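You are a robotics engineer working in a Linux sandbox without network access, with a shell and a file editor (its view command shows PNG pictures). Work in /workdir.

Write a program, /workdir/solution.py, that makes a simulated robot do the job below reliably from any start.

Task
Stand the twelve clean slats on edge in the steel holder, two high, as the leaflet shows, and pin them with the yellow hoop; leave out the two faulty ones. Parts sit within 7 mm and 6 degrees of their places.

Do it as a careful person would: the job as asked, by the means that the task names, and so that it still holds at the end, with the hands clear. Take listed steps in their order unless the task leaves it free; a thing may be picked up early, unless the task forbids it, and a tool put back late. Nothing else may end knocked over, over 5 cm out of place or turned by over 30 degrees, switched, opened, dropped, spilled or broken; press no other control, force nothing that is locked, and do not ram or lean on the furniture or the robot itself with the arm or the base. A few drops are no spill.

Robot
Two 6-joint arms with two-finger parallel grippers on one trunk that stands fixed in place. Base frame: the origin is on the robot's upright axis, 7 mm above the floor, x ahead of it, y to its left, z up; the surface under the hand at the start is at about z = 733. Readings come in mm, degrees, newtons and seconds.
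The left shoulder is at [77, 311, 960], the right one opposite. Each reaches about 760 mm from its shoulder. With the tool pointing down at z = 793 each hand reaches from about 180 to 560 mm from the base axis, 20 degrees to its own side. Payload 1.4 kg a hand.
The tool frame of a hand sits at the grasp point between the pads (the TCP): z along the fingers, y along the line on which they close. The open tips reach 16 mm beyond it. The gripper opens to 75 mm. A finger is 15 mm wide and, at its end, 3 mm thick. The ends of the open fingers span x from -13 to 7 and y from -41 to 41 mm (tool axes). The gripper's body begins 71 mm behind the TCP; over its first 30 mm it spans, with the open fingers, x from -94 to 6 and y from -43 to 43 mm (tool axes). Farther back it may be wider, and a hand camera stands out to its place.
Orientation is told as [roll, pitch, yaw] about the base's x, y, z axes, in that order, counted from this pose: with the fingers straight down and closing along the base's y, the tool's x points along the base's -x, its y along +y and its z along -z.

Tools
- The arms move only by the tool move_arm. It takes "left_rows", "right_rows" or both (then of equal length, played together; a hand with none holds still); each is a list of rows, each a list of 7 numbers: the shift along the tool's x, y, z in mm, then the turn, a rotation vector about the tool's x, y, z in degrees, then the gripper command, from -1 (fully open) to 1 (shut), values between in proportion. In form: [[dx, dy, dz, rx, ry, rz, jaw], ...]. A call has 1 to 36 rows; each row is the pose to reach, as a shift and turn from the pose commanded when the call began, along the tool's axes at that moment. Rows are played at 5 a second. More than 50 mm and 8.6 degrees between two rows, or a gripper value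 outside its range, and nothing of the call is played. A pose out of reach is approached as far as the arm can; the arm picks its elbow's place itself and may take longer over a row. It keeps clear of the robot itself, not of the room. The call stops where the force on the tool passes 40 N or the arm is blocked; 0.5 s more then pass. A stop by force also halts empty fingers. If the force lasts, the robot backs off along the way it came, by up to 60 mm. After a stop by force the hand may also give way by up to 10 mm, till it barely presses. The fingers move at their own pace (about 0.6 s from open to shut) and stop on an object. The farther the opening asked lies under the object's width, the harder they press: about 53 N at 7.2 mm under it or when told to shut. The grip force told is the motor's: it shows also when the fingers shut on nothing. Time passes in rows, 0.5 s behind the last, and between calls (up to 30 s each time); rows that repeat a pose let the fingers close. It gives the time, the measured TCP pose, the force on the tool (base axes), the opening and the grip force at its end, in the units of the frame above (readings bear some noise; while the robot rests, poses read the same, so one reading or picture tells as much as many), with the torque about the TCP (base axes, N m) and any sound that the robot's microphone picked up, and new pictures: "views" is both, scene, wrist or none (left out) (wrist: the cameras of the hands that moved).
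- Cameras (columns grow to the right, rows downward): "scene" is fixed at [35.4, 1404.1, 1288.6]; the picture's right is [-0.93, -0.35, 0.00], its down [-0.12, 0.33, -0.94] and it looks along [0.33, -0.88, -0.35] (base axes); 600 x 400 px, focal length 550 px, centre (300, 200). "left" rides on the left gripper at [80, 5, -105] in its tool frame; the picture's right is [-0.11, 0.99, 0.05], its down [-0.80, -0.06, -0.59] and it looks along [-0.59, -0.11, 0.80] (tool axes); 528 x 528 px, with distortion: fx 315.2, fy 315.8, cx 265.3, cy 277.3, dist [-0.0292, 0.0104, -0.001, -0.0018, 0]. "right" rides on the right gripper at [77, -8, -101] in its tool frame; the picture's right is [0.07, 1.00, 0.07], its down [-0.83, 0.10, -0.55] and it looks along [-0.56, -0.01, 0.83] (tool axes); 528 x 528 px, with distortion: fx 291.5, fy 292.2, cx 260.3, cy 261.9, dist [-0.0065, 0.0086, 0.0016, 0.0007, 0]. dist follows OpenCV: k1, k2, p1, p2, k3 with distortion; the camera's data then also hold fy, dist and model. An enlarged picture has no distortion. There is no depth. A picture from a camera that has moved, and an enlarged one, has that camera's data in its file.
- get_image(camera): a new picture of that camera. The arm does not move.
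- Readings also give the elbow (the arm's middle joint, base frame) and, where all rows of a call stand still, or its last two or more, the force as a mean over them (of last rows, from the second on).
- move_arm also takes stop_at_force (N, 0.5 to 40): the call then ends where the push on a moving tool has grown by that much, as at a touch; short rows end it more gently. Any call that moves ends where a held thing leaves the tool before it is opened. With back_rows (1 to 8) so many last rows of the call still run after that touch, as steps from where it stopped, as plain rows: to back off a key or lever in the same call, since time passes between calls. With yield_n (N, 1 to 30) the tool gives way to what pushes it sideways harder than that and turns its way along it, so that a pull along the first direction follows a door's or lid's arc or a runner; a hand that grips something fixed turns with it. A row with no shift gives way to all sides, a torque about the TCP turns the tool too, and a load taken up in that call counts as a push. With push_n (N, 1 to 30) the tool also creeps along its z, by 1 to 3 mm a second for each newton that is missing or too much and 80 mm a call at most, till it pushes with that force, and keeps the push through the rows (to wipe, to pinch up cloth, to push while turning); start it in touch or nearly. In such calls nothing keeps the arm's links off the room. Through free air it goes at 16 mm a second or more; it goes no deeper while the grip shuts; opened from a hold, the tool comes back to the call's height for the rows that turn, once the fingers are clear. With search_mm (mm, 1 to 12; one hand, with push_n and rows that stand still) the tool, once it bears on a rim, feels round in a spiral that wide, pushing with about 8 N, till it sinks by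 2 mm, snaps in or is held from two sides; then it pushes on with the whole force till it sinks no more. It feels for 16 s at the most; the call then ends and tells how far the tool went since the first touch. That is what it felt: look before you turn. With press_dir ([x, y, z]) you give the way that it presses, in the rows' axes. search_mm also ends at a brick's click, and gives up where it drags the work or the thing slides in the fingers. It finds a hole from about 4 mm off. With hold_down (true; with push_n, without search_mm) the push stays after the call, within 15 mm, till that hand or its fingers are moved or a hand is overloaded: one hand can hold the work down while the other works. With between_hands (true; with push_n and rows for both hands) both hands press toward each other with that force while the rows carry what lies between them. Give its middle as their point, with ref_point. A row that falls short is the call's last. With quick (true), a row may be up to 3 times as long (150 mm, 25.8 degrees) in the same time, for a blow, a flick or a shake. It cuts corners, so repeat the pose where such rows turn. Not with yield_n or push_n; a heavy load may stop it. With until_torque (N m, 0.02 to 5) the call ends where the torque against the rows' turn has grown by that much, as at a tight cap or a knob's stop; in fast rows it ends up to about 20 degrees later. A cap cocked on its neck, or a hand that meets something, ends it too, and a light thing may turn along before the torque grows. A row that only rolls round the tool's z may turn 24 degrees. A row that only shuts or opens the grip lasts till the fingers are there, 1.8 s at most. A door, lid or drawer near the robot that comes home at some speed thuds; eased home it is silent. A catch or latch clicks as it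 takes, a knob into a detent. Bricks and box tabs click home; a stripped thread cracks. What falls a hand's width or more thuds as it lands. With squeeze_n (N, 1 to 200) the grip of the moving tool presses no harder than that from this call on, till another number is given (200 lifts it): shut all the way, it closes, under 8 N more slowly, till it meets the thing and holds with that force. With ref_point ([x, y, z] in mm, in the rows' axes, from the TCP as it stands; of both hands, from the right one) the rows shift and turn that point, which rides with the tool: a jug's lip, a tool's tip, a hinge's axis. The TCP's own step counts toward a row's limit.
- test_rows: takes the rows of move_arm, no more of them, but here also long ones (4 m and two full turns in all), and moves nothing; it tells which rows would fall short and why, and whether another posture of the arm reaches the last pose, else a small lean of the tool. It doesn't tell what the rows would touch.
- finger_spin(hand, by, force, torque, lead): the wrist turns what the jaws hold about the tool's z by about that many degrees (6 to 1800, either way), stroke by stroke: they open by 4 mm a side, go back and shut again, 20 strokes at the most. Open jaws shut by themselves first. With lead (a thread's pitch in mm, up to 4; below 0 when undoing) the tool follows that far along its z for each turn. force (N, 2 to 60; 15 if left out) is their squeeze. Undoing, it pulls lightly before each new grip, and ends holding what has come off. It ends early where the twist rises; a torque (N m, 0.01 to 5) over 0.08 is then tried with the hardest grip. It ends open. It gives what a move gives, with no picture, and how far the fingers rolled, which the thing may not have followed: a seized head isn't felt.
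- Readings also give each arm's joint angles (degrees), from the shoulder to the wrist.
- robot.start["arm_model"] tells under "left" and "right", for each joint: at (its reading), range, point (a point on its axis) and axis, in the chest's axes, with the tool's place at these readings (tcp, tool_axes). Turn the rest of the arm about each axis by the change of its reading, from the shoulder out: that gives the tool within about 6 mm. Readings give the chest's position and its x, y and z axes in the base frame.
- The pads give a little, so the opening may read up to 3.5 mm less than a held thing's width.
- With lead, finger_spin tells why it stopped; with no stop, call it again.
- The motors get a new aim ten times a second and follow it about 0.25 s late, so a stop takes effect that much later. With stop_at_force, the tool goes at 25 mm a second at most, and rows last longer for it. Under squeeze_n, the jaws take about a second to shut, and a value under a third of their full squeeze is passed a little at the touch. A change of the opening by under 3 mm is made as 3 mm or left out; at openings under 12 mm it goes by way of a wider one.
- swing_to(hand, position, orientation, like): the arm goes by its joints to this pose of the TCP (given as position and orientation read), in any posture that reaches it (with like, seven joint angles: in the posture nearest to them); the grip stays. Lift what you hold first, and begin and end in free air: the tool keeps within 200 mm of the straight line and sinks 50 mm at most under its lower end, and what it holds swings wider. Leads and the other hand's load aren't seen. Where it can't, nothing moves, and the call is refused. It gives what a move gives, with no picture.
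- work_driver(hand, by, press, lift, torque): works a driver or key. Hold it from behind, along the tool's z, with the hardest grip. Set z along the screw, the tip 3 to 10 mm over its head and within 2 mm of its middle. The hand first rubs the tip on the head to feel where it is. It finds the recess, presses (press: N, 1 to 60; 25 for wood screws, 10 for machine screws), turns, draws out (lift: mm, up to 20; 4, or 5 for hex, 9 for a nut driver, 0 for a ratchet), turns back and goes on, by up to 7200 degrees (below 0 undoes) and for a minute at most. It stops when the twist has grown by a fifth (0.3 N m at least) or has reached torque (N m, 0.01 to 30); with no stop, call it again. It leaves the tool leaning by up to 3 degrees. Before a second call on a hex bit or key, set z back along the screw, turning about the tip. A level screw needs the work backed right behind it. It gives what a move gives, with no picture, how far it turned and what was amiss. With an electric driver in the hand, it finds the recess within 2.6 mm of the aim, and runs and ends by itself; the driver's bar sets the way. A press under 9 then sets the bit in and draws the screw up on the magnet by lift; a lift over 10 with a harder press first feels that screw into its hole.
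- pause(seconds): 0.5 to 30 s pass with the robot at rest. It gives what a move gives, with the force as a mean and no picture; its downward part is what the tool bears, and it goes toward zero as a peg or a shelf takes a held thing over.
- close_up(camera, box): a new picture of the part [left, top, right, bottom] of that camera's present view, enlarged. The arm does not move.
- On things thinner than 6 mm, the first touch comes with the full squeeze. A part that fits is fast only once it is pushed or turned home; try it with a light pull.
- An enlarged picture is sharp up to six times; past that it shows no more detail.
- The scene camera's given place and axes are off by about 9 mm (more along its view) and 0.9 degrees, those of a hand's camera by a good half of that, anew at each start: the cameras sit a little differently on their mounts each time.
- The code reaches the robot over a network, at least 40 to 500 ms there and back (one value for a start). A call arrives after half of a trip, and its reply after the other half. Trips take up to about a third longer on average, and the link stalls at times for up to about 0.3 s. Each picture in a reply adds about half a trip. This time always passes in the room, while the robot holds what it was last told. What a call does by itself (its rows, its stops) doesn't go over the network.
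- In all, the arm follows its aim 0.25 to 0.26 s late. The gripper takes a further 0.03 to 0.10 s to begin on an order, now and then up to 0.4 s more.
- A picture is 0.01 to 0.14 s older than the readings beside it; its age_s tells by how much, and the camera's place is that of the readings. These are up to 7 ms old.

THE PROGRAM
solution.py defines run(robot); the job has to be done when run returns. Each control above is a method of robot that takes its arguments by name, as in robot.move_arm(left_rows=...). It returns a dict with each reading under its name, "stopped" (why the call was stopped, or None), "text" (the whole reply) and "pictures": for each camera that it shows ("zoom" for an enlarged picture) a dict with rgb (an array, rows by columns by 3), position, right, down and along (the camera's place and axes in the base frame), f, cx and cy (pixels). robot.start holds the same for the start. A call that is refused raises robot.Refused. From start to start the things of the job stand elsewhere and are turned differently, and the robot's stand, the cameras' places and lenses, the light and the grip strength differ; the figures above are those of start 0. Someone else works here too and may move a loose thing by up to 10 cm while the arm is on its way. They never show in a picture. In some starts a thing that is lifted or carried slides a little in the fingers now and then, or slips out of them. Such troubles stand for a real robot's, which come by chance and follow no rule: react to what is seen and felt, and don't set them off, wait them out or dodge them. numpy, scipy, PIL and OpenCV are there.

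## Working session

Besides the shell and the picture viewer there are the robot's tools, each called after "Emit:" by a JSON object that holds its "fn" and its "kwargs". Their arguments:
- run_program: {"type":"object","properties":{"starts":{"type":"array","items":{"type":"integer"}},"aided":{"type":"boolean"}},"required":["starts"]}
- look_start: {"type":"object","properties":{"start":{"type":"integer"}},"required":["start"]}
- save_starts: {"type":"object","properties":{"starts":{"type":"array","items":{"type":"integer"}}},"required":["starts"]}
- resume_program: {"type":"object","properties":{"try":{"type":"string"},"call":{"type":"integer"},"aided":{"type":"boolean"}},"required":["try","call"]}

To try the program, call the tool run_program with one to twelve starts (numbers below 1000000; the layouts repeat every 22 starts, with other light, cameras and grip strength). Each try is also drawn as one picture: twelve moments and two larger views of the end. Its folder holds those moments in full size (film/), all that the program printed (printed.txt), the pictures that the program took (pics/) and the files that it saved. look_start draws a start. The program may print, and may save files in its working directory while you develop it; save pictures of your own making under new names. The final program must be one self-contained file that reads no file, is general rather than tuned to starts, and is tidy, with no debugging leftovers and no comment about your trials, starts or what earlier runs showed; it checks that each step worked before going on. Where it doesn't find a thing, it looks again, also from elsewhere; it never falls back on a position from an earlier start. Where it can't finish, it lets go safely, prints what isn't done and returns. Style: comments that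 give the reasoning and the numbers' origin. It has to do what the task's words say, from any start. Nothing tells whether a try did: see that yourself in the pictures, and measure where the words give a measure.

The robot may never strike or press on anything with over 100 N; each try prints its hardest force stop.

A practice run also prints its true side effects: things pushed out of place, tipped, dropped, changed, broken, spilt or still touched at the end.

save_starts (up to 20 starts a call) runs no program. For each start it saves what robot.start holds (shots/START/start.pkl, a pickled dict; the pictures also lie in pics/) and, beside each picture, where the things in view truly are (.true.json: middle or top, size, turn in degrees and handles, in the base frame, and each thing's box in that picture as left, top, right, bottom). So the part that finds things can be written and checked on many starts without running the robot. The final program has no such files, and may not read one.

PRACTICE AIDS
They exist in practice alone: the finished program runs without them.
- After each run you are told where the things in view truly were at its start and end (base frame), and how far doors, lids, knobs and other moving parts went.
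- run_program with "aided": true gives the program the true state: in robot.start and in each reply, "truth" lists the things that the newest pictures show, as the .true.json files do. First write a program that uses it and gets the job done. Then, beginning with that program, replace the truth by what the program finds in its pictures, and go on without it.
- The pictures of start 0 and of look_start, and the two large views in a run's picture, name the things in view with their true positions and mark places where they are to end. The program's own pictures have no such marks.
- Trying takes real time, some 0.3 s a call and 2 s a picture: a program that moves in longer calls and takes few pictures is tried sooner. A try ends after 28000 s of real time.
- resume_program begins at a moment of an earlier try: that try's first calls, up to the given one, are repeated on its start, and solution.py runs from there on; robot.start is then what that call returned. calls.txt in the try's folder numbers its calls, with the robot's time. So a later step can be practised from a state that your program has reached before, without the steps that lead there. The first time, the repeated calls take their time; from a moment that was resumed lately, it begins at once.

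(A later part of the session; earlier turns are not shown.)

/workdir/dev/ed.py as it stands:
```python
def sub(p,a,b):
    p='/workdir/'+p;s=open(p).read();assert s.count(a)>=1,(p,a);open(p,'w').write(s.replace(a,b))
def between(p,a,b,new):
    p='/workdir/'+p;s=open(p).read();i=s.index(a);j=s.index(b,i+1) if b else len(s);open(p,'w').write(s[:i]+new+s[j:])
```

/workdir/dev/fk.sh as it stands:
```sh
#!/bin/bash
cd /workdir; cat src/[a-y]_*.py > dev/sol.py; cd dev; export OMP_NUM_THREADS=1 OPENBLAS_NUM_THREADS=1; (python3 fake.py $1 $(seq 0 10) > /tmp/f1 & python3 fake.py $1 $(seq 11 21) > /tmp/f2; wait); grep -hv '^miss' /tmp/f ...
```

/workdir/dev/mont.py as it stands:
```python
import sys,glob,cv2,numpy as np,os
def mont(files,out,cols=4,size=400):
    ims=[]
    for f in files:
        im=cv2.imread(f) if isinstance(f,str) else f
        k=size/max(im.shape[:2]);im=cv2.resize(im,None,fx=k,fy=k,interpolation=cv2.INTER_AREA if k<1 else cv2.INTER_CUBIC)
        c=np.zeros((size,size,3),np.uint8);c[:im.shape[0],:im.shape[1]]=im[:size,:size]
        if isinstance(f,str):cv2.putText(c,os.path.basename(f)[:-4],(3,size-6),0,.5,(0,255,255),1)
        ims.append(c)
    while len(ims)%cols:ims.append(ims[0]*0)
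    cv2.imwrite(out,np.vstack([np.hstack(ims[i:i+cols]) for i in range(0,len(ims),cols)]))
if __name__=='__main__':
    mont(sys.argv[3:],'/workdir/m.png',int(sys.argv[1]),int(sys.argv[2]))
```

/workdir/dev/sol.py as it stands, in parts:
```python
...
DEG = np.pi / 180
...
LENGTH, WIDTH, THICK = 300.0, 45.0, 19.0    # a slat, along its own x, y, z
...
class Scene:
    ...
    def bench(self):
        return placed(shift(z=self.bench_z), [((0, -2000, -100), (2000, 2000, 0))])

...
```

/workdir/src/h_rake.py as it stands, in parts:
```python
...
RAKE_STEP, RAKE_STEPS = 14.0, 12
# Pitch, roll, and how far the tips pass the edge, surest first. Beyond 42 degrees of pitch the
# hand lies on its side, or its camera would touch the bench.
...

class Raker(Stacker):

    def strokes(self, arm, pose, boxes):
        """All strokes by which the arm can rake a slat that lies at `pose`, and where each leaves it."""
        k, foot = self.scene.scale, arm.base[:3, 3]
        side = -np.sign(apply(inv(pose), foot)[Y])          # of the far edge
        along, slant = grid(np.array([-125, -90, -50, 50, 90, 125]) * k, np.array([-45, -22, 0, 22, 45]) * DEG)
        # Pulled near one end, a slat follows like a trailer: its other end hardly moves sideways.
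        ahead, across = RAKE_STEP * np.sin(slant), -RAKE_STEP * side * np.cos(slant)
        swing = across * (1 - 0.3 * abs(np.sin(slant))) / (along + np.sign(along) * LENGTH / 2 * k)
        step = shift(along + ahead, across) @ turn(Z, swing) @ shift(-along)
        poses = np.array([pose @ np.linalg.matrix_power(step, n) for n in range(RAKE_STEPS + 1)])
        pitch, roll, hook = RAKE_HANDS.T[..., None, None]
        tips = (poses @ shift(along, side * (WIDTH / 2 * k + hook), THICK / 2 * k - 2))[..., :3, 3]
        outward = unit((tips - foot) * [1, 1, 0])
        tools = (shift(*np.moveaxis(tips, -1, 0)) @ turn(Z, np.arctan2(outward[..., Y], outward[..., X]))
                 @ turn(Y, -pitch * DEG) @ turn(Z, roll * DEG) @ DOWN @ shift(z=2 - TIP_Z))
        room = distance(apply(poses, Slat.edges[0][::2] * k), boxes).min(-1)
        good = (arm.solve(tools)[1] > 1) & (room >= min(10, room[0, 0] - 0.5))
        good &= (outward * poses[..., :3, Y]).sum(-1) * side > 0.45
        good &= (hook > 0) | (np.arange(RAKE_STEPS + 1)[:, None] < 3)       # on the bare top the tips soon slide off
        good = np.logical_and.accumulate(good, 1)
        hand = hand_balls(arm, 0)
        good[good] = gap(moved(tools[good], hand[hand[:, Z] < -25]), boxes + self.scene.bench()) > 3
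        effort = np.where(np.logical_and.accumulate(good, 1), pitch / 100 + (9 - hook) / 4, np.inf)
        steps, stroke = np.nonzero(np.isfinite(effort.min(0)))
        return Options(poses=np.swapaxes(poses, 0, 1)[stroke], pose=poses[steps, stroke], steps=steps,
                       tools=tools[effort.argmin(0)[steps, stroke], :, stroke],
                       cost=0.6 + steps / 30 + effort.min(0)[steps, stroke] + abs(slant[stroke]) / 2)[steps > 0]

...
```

Emit:
{"fn": "resume_program", "kwargs": {"try": "011_start0", "call": 67, "aided": true}}

```text
start 0: the program ran to its end; ended at 187 s after 54 calls; force stops 0; side effects: none; picture: runs/014_start0/film.png
truly, at the start (base frame, mm): clean slat middle [461.0, 176.0, 742.0], turned -7.0 degrees; clean slat middle [492.0, 266.0, 742.0], turned 3.0 degrees; clean slat middle [518.0, 409.0, 742.0], turned -7.0 degrees; clean slat middle [572.0, 521.0, 742.0], turned 2.0 degrees; clean slat middle [533.0, 618.0, 742.0], turned 1.0 degrees; clean slat middle [414.0, -125.0, 742.0], turned -5.0 degrees; clean slat middle [357.0, -212.0, 742.0], turned 7.0 degrees; clean slat middle [356.0, -304.0, 742.0], turned -3.0 degrees; clean slat middle [390.0, -490.0, 742.0], turned -24.0 degrees; clean slat middle [319.0, -574.0, 742.0], turned -15.0 degrees; clean slat middle [697.0, 283.0, 742.0], turned -93.0 degrees; clean slat middle [631.0, -150.0, 742.0], turned 79.0 degrees; yellow keeper hoop middle [444.0, 128.0, 816.0], turned -99.0 degrees; blue-grey slat middle [474.0, 351.0, 742.0], turned -8.0 degrees; knot-ridden slat middle [382.0, -380.0, 742.0], turned -9.0 degrees
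truly, at the end (base frame, mm): clean slat middle [461.0, 176.0, 742.0], turned -7.0 degrees; clean slat middle [492.0, 266.0, 742.0], turned 3.0 degrees; clean slat middle [518.0, 409.0, 742.0], turned -7.0 degrees; clean slat middle [572.0, 521.0, 742.0], turned 2.0 degrees; clean slat middle [533.0, 618.0, 742.0], turned 1.0 degrees; clean slat middle [423.0, -108.0, 742.0], turned -7.0 degrees; clean slat middle [336.0, -218.0, 742.0], turned 5.0 degrees; clean slat middle [338.0, -305.0, 742.0], turned -2.0 degrees; clean slat middle [390.0, -490.0, 742.0], turned -24.0 degrees; clean slat middle [319.0, -574.0, 742.0], turned -15.0 degrees; clean slat middle [697.0, 283.0, 742.0], turned -93.0 degrees; clean slat middle [631.0, -170.0, 742.0], turned 79.0 degrees; yellow keeper hoop middle [444.0, 128.0, 816.0], turned -99.0 degrees; slat row leaflet middle [806.0, -74.0, 874.0], turned -102.0 degrees; grease tin middle [829.0, -379.0, 765.0], turned -100.0 degrees; knot-ridden slat middle [382.0, -380.0, 742.0], turned -9.0 degrees
[ 641.7 -150.6  740.1] ([631.0, -150.0, 742.0], 79.0)
-70 42 0 0 4 z 0.2 -0.2 v [ -7.6 -39.3   0. ] hand [ -1.7 -41.2  -0.3] slat pt [  0.2 -35.2   0. ] ([630.0, -185.0, 742.0], 80.0)
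-110 42 0 0 4 z 0.3 -0.3 v [-19.7   3.5   0. ] hand [-12.8   1.   -0.6] slat pt [-11.6   1.1   0. ] ([624.0, -185.0, 742.0], 77.0)
-70 60 90 18 4 z 1.3 3.1 v [ 9. 39.  0.] hand [11.4 42.7  1.8] slat pt [4.1 0.5 0. ] ([627.0, -184.0, 742.0], 78.0)
-70 60 90 18 4 z 1.5 0.3 v [ -8.3 -39.1   0. ] hand [ -8.1 -41.7  -1.2] slat pt [ 4.1 -1.5  0. ] ([630.0, -185.0, 742.0], 79.0)
-110 60 90 18 4 z 0.3 0.4 v [-19.6   3.8   0. ] hand [-20.3   2.4   0.1] slat pt [0. 1. 0.] ([630.0, -184.0, 742.0], 79.0)
-70 60 90 0 8 z -1.8 -1.7 v [ 7.6 39.3  0. ] hand [ 6.1 52.   0.2] slat pt [ 1. 15.  0.] ([631.0, -169.0, 742.0], 79.0)
-70 45 25 0 4 z -0.1 -0.5 v [ -7.6 -39.3   0. ] hand [ -3.1 -52.8  -0.4] slat pt [0. 0. 0.] ([631.0, -169.0, 742.0], 79.0)
-70 48 45 0 4 z 0.2 0.2 v [ 7.6 39.3  0. ] hand [ 8.9 52.3 -0. ] slat pt [ 0. -1.  0.] ([631.0, -170.0, 742.0], 79.0)
```

```bash
cd /workdir && python3 dev/mont.py 5 380 $(ls runs/014_start0/pics/*right.png | tail -9)
```

```text
(no output)
```

View /workdir/m.png

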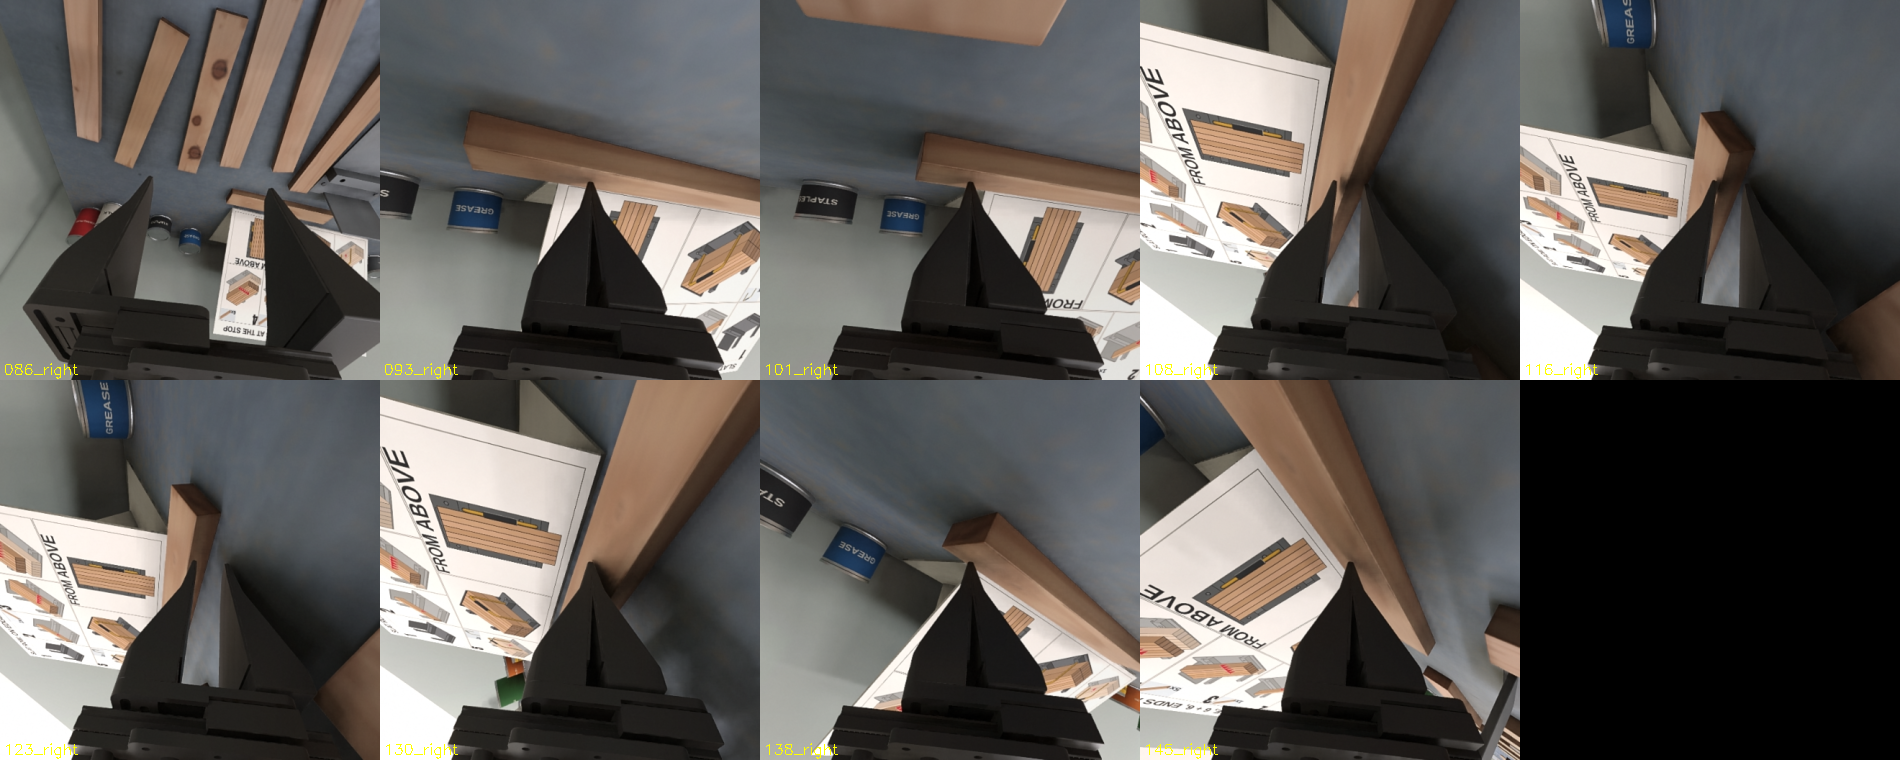

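```bash
cd /workdir/dev && python3 - <<'EOF'
from ed import *
p='src/h_rake.py'
between(p,'# Pitch, roll, and how far','class Raker','''# Pitch, roll, and how far the tips pass the far edge. Beyond 44 degrees of pitch the hand lies on
# its side, or its camera would touch the bench. Short of the edge the tips drag by friction alone:
# the pads (roll 0) slip by about 15 % of the way, the fingers' backs by 75 %.
RAKE_HANDS = np.array([(35, 0, 9), (38, 0, -15), (44, 0, -22), (44, 0, -35)]
                      + [(pitch, side * 85, hook) for side in (1, -1)
                         for pitch, hook in ((45, 9), (55, 9), (62, 9), (65, 5), (63, -3), (60, -15))])


''')
sub(p,'np.array([-45, -22, 0, 22, 45]) * DEG','np.array([-90, -55, -28, 0, 28, 55, 90]) * DEG')
sub(p,'''        good &= (hook > 0) | (np.arange(RAKE_STEPS + 1)[:, None] < 3)       # on the bare top the tips soon slide off
''','''        slip = np.where(hook > 0, 0, np.where(roll == 0, 0.15, 0.75))
        good &= np.where(hook > 0, abs(slant) < 60 * DEG,
                         slip * abs(across) * np.arange(RAKE_STEPS + 1)[:, None] < WIDTH * k + hook - 4)
''')
sub(p,'min(10, room[0, 0] - 0.5)','min(8, room[0, 0] - 1.5)')
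sub(p,'pitch / 100 + (9 - hook) / 4','pitch / 100 + (9 - hook) / 40 + 4 * slip')
EOF
./fk.sh 1 | cut -c1-170
```

```text
0 ok 11s mv226 clr9 .....[l124s10 0] .....Rl7 .
1 ok 12s mv247 clr8 ........[r0s98 lay120] Rr6 ...Rl10 .[r0s208 lay120]
2 ok 12s mv228 clr0 ....[l124s15 0] ..[r-124s135 !4/4/43 -10] Rr10 !104/0/0 ...Rl3 .
3 ok 15s mv270 clr0 ........[r0s172 lay102] Rr12 Rr10 !130/0/0 ...[l0s130 lay117] Rl9 !142/0/0 .[l0s163 lay117] [r0s215 lay102]
4 ok 14s mv264 clr0 ........[r0s122 lay102] Rr8 ...[l0s153 lay100] Rl9 !183/0/0 .[l0s154 lay100] [r0s197 lay102]
5 ok 14s mv265 clr8 ..[r-127s14 -11] .....[r0s112 lay141] Rr8 ...[l0s107 lay171] Rl8 .[l0s179 lay171] [r0s190 lay141]
6 ok 13s mv254 clr-7 ....[l20s7 !62/-6/-6 -30] ...Rr10 !75/-7/-7 Rr4 ...[l0s127 lay128] Rl7 .[l0s167 lay128]
7 ok 11s mv231 clr4 .......[r-65s140 -9] Rr7 .[l121s8 0] .Rl6 !4/4/117 .
8 TROUBLE 10 the left arm finds no clear way @add_slat>place>place>view_from>travel 14s mv194 clr-5 .......[r-94s137 -21] [r-10s143 lay100] Rr10 !139/-5/-5 ..[l-94s228 -1
9 ok 10s mv232 clr8 ........Rr7 .[l122s9 -19] .Rl5 .
10 ok 11s mv224 clr-4 ....[l50s8 !101/-4/-4 !96/-4/-4 0] ...Rr6 ...[l-119s29 0]
11 ok 13s mv249 clr-17 ..[r-139s12 -11] .....Rr11 !41/-17/-17 ...[l0s132 lay165] Rl7 .[l0s151 lay165]
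12 ok 12s mv248 clr8 ........[r-10s119 lay85] Rr8 ...Rl3 .[r-10s190 lay85]
13 ok 15s mv247 clr-5 ........Rr7 ...[l-10s141 lay126] Rl10 !206/-5/-5 .[l-10s205 lay126]
14 ok 13s mv223 clr2 .....[l29s29 !72/2/2 -20] .....Rl6 .
15 ok 18s mv261 clr0 ........[r-11s145 lay160] Rr8 !205/0/0 Rr5 ...Rl7 Rl7 .[r-11s219 lay160]
16 ok 15s mv254 clr-5 ........[r-20s185 lay102] Rr12 !154/-5/-5 Rr5 ...Rl7 [l-70s16 0] [r-20s240 lay102]
17 ok 12s mv230 clr-1 ...[l-30s18 !65/-1/34 20] ....Rr4 ...Rl9 .
18 ok 14s mv263 clr0 ........[r0s103 lay134] Rr7 ...[l0s135 lay152] Rl10 !49/0/0 .[l0s28 lay152] [r0s159 lay134]
19 ok 13s mv248 clr-5 ........Rr11 !62/-5/-5 ...[l0s112 lay72] Rl6 .[l0s93 lay72]
20 ok 11s mv236 clr-5 ...[l76s19 -10] ....Rr10 !33/-5/-5 ..Rl4 .Rl11 .
21 ok 16s mv262 clr12 ........[r0s99 lay89] Rr6 ...[l0s111 lay126] Rl6 .[l0s123 lay126] [r0s80 lay89]
```

```bash
cd /workdir && ls && cat build.sh && wc -l src/* && ls dev runs | head -150
```

```text
__pycache__
build.sh
dev
lay.png
lay.py
m.png
pics
runs
shots
solution.py
src
start0
#!/bin/bash
# usage: build.sh [extra dev files]
cd /workdir; cat src/[a-y]_*.py "$@" > solution.py; cat src/[a-y]_*.py > dev/sol.py; python3 -m py_compile solution.py
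   77 src/a_base.py
  265 src/b_arm.py
  367 src/c_vision.py
  167 src/d_survey.py
  174 src/e_paths.py
  102 src/f_look.py
  233 src/g_slats.py
  161 src/h_rake.py
   67 src/i_hoop.py
   65 src/j_job.py
 1678 total
dev:
a1.py
a2.py
a3.py
a4.py
a5.py
a6.py
a7.py
a8.py
a9.py
b1.py
b2.py
c1.py
c2.py
c3.py
c4.py
c5.py
c6.py
cal0.py
design.py
e1.py
e2.py
e3.py
e4.py
e5.py
ed.py
f1.py
fake.py
fk.sh
hook.py
kin.py
lay.py
mont.py
mounts.pkl
r1.py
r2.py
r3.py
sol.py
vis0.py

runs:
002_start1
004_start0
005_start0
006_start0
006_start21
006_start3
006_start4
007_start0
008_start0
009_start0
010_start0
010_start6
011_start0
012_start0
013_start0
014_start0
```

```bash
cd /workdir && cat src/a_base.py src/b_arm.py
```

```text
"""Stand twelve slats on edge in the steel holder, two high, and pin them with the hoop."""
import cv2
import numpy as np
from numpy.linalg import inv, norm
from scipy import ndimage
from scipy.spatial.transform import Rotation

DEG = np.pi / 180
X, Y, Z = 0, 1, 2


# ---------------------------------------------------------------------------
# Poses are 4 x 4 matrices in mm; most helpers also take stacks of them.
# ---------------------------------------------------------------------------

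def shift(x=0.0, y=0.0, z=0.0):
    xyz = np.stack(np.broadcast_arrays(x, y, z), -1)
    pose = np.zeros(xyz.shape[:-1] + (4, 4)) + np.eye(4)
    pose[..., :3, 3] = xyz
    return pose


def turn(axis, angle):
    pose = np.zeros(np.shape(angle) + (4, 4)) + np.eye(4)
    i, j = (axis + 1) % 3, (axis + 2) % 3
    pose[..., i, i] = pose[..., j, j] = np.cos(angle)
    pose[..., j, i] = np.sin(angle)
    pose[..., i, j] = -np.sin(angle)
    return pose


def to_pose(step):
    """The pose of a step [dx, dy, dz, rotation vector]."""
    step = np.asarray(step, float)
    pose = shift(*step.T[:3])
    pose[..., :3, :3] = Rotation.from_rotvec(step[..., 3:]).as_matrix()
    return pose


def to_step(pose):
    return np.concatenate([pose[..., :3, 3], Rotation.from_matrix(pose[..., :3, :3]).as_rotvec()], -1)


def apply(pose, points):
    """Points given in the frame `pose`, told in the frame that `pose` is given in."""
    points = np.asarray(points, float)
    if points.ndim == 1:
        return pose[..., :3, :3] @ points + pose[..., :3, 3]
    return points @ np.swapaxes(pose[..., :3, :3], -1, -2) + pose[..., None, :3, 3]


def unit(vectors):
    return vectors / (norm(vectors, axis=-1, keepdims=True) + 1e-12)


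def grid(*axes):
    """All combinations of the given values, one flat array for each axis."""
    return [a.ravel() for a in np.meshgrid(*[np.asarray(a, float) for a in axes], indexing="ij")]


def spread(mm, degrees):
    """Six sizes for the parts of a step, from one or three of each kind."""
    return np.r_[np.ones(3) * mm, np.ones(3) * np.multiply(degrees, DEG)]


DOWN = np.diag([-1.0, 1.0, -1.0, 1.0])      # the tool at roll = pitch = yaw = 0


def tool_pose(position, orientation):
    roll, pitch, yaw = np.multiply(orientation, DEG)
    return shift(*position) @ turn(Z, yaw) @ turn(Y, pitch) @ turn(X, roll) @ DOWN


class Trouble(Exception):
    """A step didn't work; the text says what was seen or felt."""


# ---------------------------------------------------------------------------
# The arms
# ---------------------------------------------------------------------------

# robot.start["arm_model"], turned back to "upper arm upright, the rest straight ahead":
# the step to each joint from the one before, and its axis.
LINKS = [((0, 0, 0), Z), ((20, 0, 41), Y), ((0, 0, 264), Y), ((245, 0, 60), Y), ((74, 0, 0), Z), ((0, 0, 0), X)]
WRIST_TO_TOOL = shift(166.3, 0, -44) @ turn(Y, 90 * DEG)
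LIMITS = np.array([[-148, -88, -88, -88, -88, -118], [148, 118, 85, 88, 88, 118]]) * DEG
STRAIGHT = -np.arctan2(245, 60)             # the elbow's angle with the arm stretched

# How this type of arm yields, from comparing readings with camera poses. Gravity's torque is
# reckoned from rough link masses (link, kg, centre); only its shape matters.
MASSES = [(1, 1.3, (0, 0, 130)), (2, 1.0, (125, 0, 55)), (3, 0.45, (60, 0, 35)), (4, 0.4, (0, 0, 0)),
          (5, 0.7, (85, 0, 0))]
FLEX = np.array([0, 0.04, 0.04, 0.26, 0.44, 0]) * DEG               # bending for each N m
WEIGHT_PLAY = np.array([0, 0, 0, 0.16, 0.13, 0]) * DEG              # gear play that weight takes up
DRAG_PLAY = np.array([0.16, 0.04, 0.02, 0.02, 0.05, 0.05]) * DEG    # gear play that motion takes up
FRICTION = np.array([0.22, 0.52, 0.48, 0.38, 0.33, 0.33]) * DEG     # a motor trails its aim by this
STIFFNESS = np.array([80, 80, 80, 20, 20, 20]) * 1e3                # of the motors, N mm / rad


def chain(base, q):
    """The frames of the six links and of the tool."""
    frames, pose = [], base
    for i, (step, axis) in enumerate(LINKS):
        pose = pose @ shift(*step) @ turn(axis, q[..., i])
        frames.append(pose)
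    return frames + [pose @ WRIST_TO_TOOL]


def unchain(base, tool):
    """The joint angles (elbow up) of a tool pose, and whether the links span that far."""
    wrist = inv(base) @ tool @ inv(WRIST_TO_TOOL)
    x, y, z = np.moveaxis(wrist[..., :3, 3], -1, 0)
    q1 = np.arctan2(y, x)
    local = turn(Z, -q1) @ wrist
    dip = np.arctan2(-local[..., 2, 0], local[..., 0, 0])
    q5 = np.arcsin(np.clip(local[..., 1, 0], -1, 1))
    q6 = np.arctan2(-local[..., 1, 2], local[..., 1, 1])
    shoulder, upper, fore, hand = (LINKS[i][0] for i in (1, 2, 3, 4))
    out = np.hypot(x, y) - shoulder[X] - hand[X] * np.cos(dip)
    up = z - shoulder[Z] + hand[X] * np.sin(dip)
    a, b = norm(upper), norm(fore)
    cosine = (out ** 2 + up ** 2 - a * a - b * b) / (2 * a * b)
    bend = np.arccos(np.clip(cosine, -1, 1))
    q2 = np.arctan2(out, up) - np.arctan2(b * np.sin(bend), a + b * np.cos(bend))
    q3 = bend + STRAIGHT
    # Under 20 degrees of bend the elbow's angle swings wildly for a small shift of the tool.
    return np.stack([q1, q2, q3, dip - q2 - q3, q5, q6], -1), bend > 20 * DEG


def joint_steps(frames, point):
    """For each joint, how `point` shifts and the hand turns for a radian of it."""
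    axes = np.array([frame[:3, axis] for frame, (_, axis) in zip(frames, LINKS)])
    origins = np.array([frame[:3, 3] for frame in frames[:6]])
    return np.c_[np.cross(axes, point - origins), axes]


class Arm:
    """One arm. `motors` are the angles as read, `q` the links' true angles."""

    def __init__(self, name, start):
        self.name = name
        self.side = 1 if name == "left" else -1
        self.told_base = shift(60, 300 * self.side, 919)
        self.errors = np.zeros((3, 6))      # of the joints' zeros, the arm's foot, the camera's mount
        self.lag = np.zeros(6)              # where the links stand in DRAG_PLAY
        self.heading = np.zeros(6)          # -1 to 1: the way each joint went last
        self.bias = np.zeros(6)             # the middle of each motor's dead band
        self.jaw = -1.0
        self.held = None                    # the thing in the fingers,
        self.in_hand = None                 # and its pose in the tool's frame
        self.read(start)
        self.command = self.told_tool
        self.told_mount = inv(self.told_tool) @ camera_pose(start["pictures"][name])

    def read(self, reply):
        self.told_tool = tool_pose(reply[self.name + "_position"], reply[self.name + "_orientation"])
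        self.motors = unchain(self.told_base, self.told_tool)[0]
        self.opening = reply[self.name + "_opening"]

    @property
    def base(self):
        return self.told_base @ to_pose(self.errors[1])

    @property
    def mount(self):
        return self.told_mount @ to_pose(self.errors[2])

    @property
    def q(self):
        q = self.motors + self.errors[0]
        return q + self.sag(q) + self.lag

    @property
    def tool(self):
        return self.tool_at(self.q)

    def tool_at(self, q):
        return chain(self.base, q)[-1]

    def sag(self, q):
        frames = chain(self.told_base, q)
        torque = np.zeros(q.shape)
        for link, mass, centre in MASSES:
            for j in range(1, link + 1):
                lever = apply(frames[link], centre) - frames[j][..., :3, 3]
                moment = np.cross(lever, [0, 0, -9.81e-3 * mass])
                torque[..., j] += (moment * frames[j][..., :3, LINKS[j][1]]).sum(-1)
        return FLEX * torque + WEIGHT_PLAY * np.tanh(torque / 0.1)

    def solve(self, tool):
        """The angles for true tool poses, and the degrees left to the nearest joint limit."""
        q, spans = unchain(self.base, tool)
        motors = q - self.errors[0]
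        room = np.minimum(motors - LIMITS[0], LIMITS[1] - motors).min(-1) / DEG
        return q, np.where(spans, room, -90.0)

    def aims(self, path, force):
        """The motors' aims that take the links along `path` and make the tips push with `force`.

        Each aim leads by the joint's friction and play in the way that the joint is going.
        """
        lead = np.zeros(path.shape)
        for i, step in enumerate(np.diff(path, axis=0, prepend=[self.q])):
            self.heading = np.clip(self.heading + step / (0.12 * DEG), -1, 1)
            self.lag = np.clip(self.lag - 2 * step, -DRAG_PLAY, DRAG_PLAY)
            lead[i] = self.bias + FRICTION * self.heading - self.lag
        if force is not None:
            frames = chain(self.base, path[-1])
            lead += joint_steps(frames, apply(frames[-1], (0, 0, 10)))[:, :3] @ force / STIFFNESS
        low, high = LIMITS[0] + 0.5 * DEG, LIMITS[1] - 0.5 * DEG
        low[2] = STRAIGHT + 10 * DEG
        return np.clip(path - self.errors[0] - self.sag(path) + lead, low, high)


def pace(paths, mm, degrees):
    """Cut joint paths that run together into equal rows of at most `mm` and `degrees`."""
    fine = np.linspace(0, 1, 121)
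    effort = np.full(len(fine) - 1, 1e-6)

    def at(path, where):
        return np.stack([np.interp(where, np.linspace(0, 1, len(path)), joint) for joint in path.T], -1)

    for arm, path in paths.items():
        tools = arm.tool_at(at(path, fine))
        steps = to_step(inv(tools[:-1]) @ tools[1:])
        effort = np.maximum(effort, norm(steps[:, :3], axis=1) / mm)
        effort = np.maximum(effort, norm(steps[:, 3:], axis=1) / (degrees * DEG))
    effort = np.r_[0, np.cumsum(effort)]
    marks = np.linspace(0, effort[-1], int(np.ceil(effort[-1])) + 1)
    if len(marks) > 3:                      # ease in and out with half rows
        marks = np.r_[0, (marks[1:] + marks[:-1]) / 2, marks[-1]]
    return {arm: at(path, np.interp(marks[1:], effort, fine)) for arm, path in paths.items()}


class Rig:
    """The robot, with moves told as true joint angles or tool poses."""

    def __init__(self, robot):
        self.robot = robot
        self.reply = robot.start
        self.arms = self.left, self.right = Arm("left", robot.start), Arm("right", robot.start)

    def other(self, arm):
        return self.right if arm is self.left else self.left

    def call(self, tool, **arguments):
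        self.reply = getattr(self.robot, tool)(**arguments)
        for arm in self.arms:
            arm.read(self.reply)
        return self.reply

    def anchor(self, arm):
        """Rows count from the commanded pose, which isn't told; swing_to sets it outright."""
        position, orientation, angles = (list(self.reply[f"{arm.name}_{what}"])
                                         for what in ("position", "orientation", "joint angles"))
        arm.command = tool_pose(position, orientation)
        try:
            self.call("swing_to", hand=arm.name, position=position, orientation=orientation, like=angles)
        except self.robot.Refused:
            pass                            # the reading is then the best guess, a few mm off

    def follow(self, paths, mm=36.0, force=None, touching=False):
        """Play joint paths from where the arms stand, `mm` to a row (the limits are 50 mm and
        8.6 degrees; the rest is left for the aims' lead)."""
        paths = pace({arm: np.vstack([arm.q, path]) for arm, path in paths.items()}, mm, min(5.5, mm / 2))
        before = {arm: arm.motors for arm in paths}
        aims = {arm: arm.aims(path, force) for arm, path in paths.items()}
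        self.play({arm: chain(arm.told_base, aim)[-1] for arm, aim in aims.items()})
        if force is None and not touching:
            for arm, aim in aims.items():
                # A joint that has moved freely rests at the edge of its dead band.
                moved = (arm.motors - before[arm]) * arm.heading > 0.25 * DEG
                middle = aim[-1] - arm.motors - FRICTION * arm.heading
                arm.bias = np.clip(arm.bias + np.where(moved, 0.6, 0.35) * (middle - arm.bias), -1.5 * DEG, 1.5 * DEG)

    def play(self, commands):
        """Send commanded tool poses as rows, halving any that are too long."""
        commands = {arm: np.concatenate([[arm.command], poses]) for arm, poses in commands.items()}
        while True:
            steps = {arm: to_step(inv(poses[:-1]) @ poses[1:]) for arm, poses in commands.items()}
            long = np.nonzero(np.any([(norm(s[:, :3], axis=1) > 49) | (norm(s[:, 3:], axis=1) > 8.4 * DEG)
                                      for s in steps.values()], 0))[0]
            if not len(long):
                break
            commands = {arm: np.insert(poses, long + 1, poses[long] @ to_pose(steps[arm][long] / 2), 0)
                        for arm, poses in commands.items()}
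        for first in range(1, max(map(len, commands.values())), 36):
            rows = {}
            for arm, poses in commands.items():
                part = poses[first:first + 36]
                rows[arm.name + "_rows"] = [[*step.tolist(), float(arm.jaw)]
                                            for step in to_step(inv(arm.command) @ part) / spread(1, 1)]
                arm.command = part[-1]
            reply = self.call("move_arm", **rows)
            short = "approached as far as" in reply["text"]
            if reply["stopped"] or short:
                for arm in commands:
                    self.anchor(arm)
                raise Trouble(f"a move ended early: {reply['stopped'] or 'out of reach'}")

    def line(self, arm, *tools, mm=20.0, **how):
        """Take the tool straight to a pose, or through several."""
        poses = np.concatenate([start @ to_pose(np.linspace(0, 1, 9)[1:, None] * to_step(inv(start) @ end))
                                for start, end in zip((arm.tool, *tools), tools)])
        path, room = arm.solve(poses)
        if -90 < room[-1] < -2 or norm(arm.tool_at(path[-1])[:3, 3] - poses[-1, :3, 3]) > 3:
            raise Trouble(f"the {arm.name} hand can't reach {poses[-1, :3, 3].round()}")
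        self.follow({arm: path}, mm, **how)

    def settle(self, arm, tool, within=1.5, axes=np.eye(4), tries=6):
        """Correct till the TCP is `within` mm (one value or three, along `axes`) of a pose."""
        for attempt in range(tries + 1):
            miss = axes[:3, :3].T @ (arm.tool[:3, 3] - tool[:3, 3])
            tilt = norm(to_step(inv(tool) @ arm.tool)[3:])
            if (abs(miss) < within).all() and tilt < 0.8 * DEG:
                return True
            if attempt < tries:
                self.line(arm, tool)
        return False

    def set_jaw(self, arm, opening):
        arm.jaw = np.clip(1 - opening / 37.5, -1, 1)

    def grip(self, arm, opening):
        """Move only the fingers. Three rows cover the half second that they may take to begin."""
        self.set_jaw(arm, opening)
        self.play({arm: np.array([arm.command] * 3)})

    def look(self, arm, around=None):
        """A picture from the hand's camera, enlarged to the points `around` if there are any."""
        if around is None:
            return View(arm, self.robot.get_image(camera=arm.name)["pictures"][arm.name])
        lens = self.robot.start["pictures"][arm.name]
        local = apply(inv(arm.tool @ arm.mount), around)
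        pixels = lens["f"] * local[:, :2] / local[:, 2:] + [lens["cx"], lens["cy"]]
        size = min(lens["rgb"].shape[:2])
        half = np.clip(np.ptp(pixels, axis=0).max() / 2 + 12, size / 10, size / 2)
        middle = np.clip((pixels.min(0) + pixels.max(0)) / 2, half, size - half)
        box = [int(v) for v in (*(middle - half), *(middle + half))]
        return View(arm, self.robot.close_up(camera=arm.name, box=box)["pictures"]["zoom"])
```

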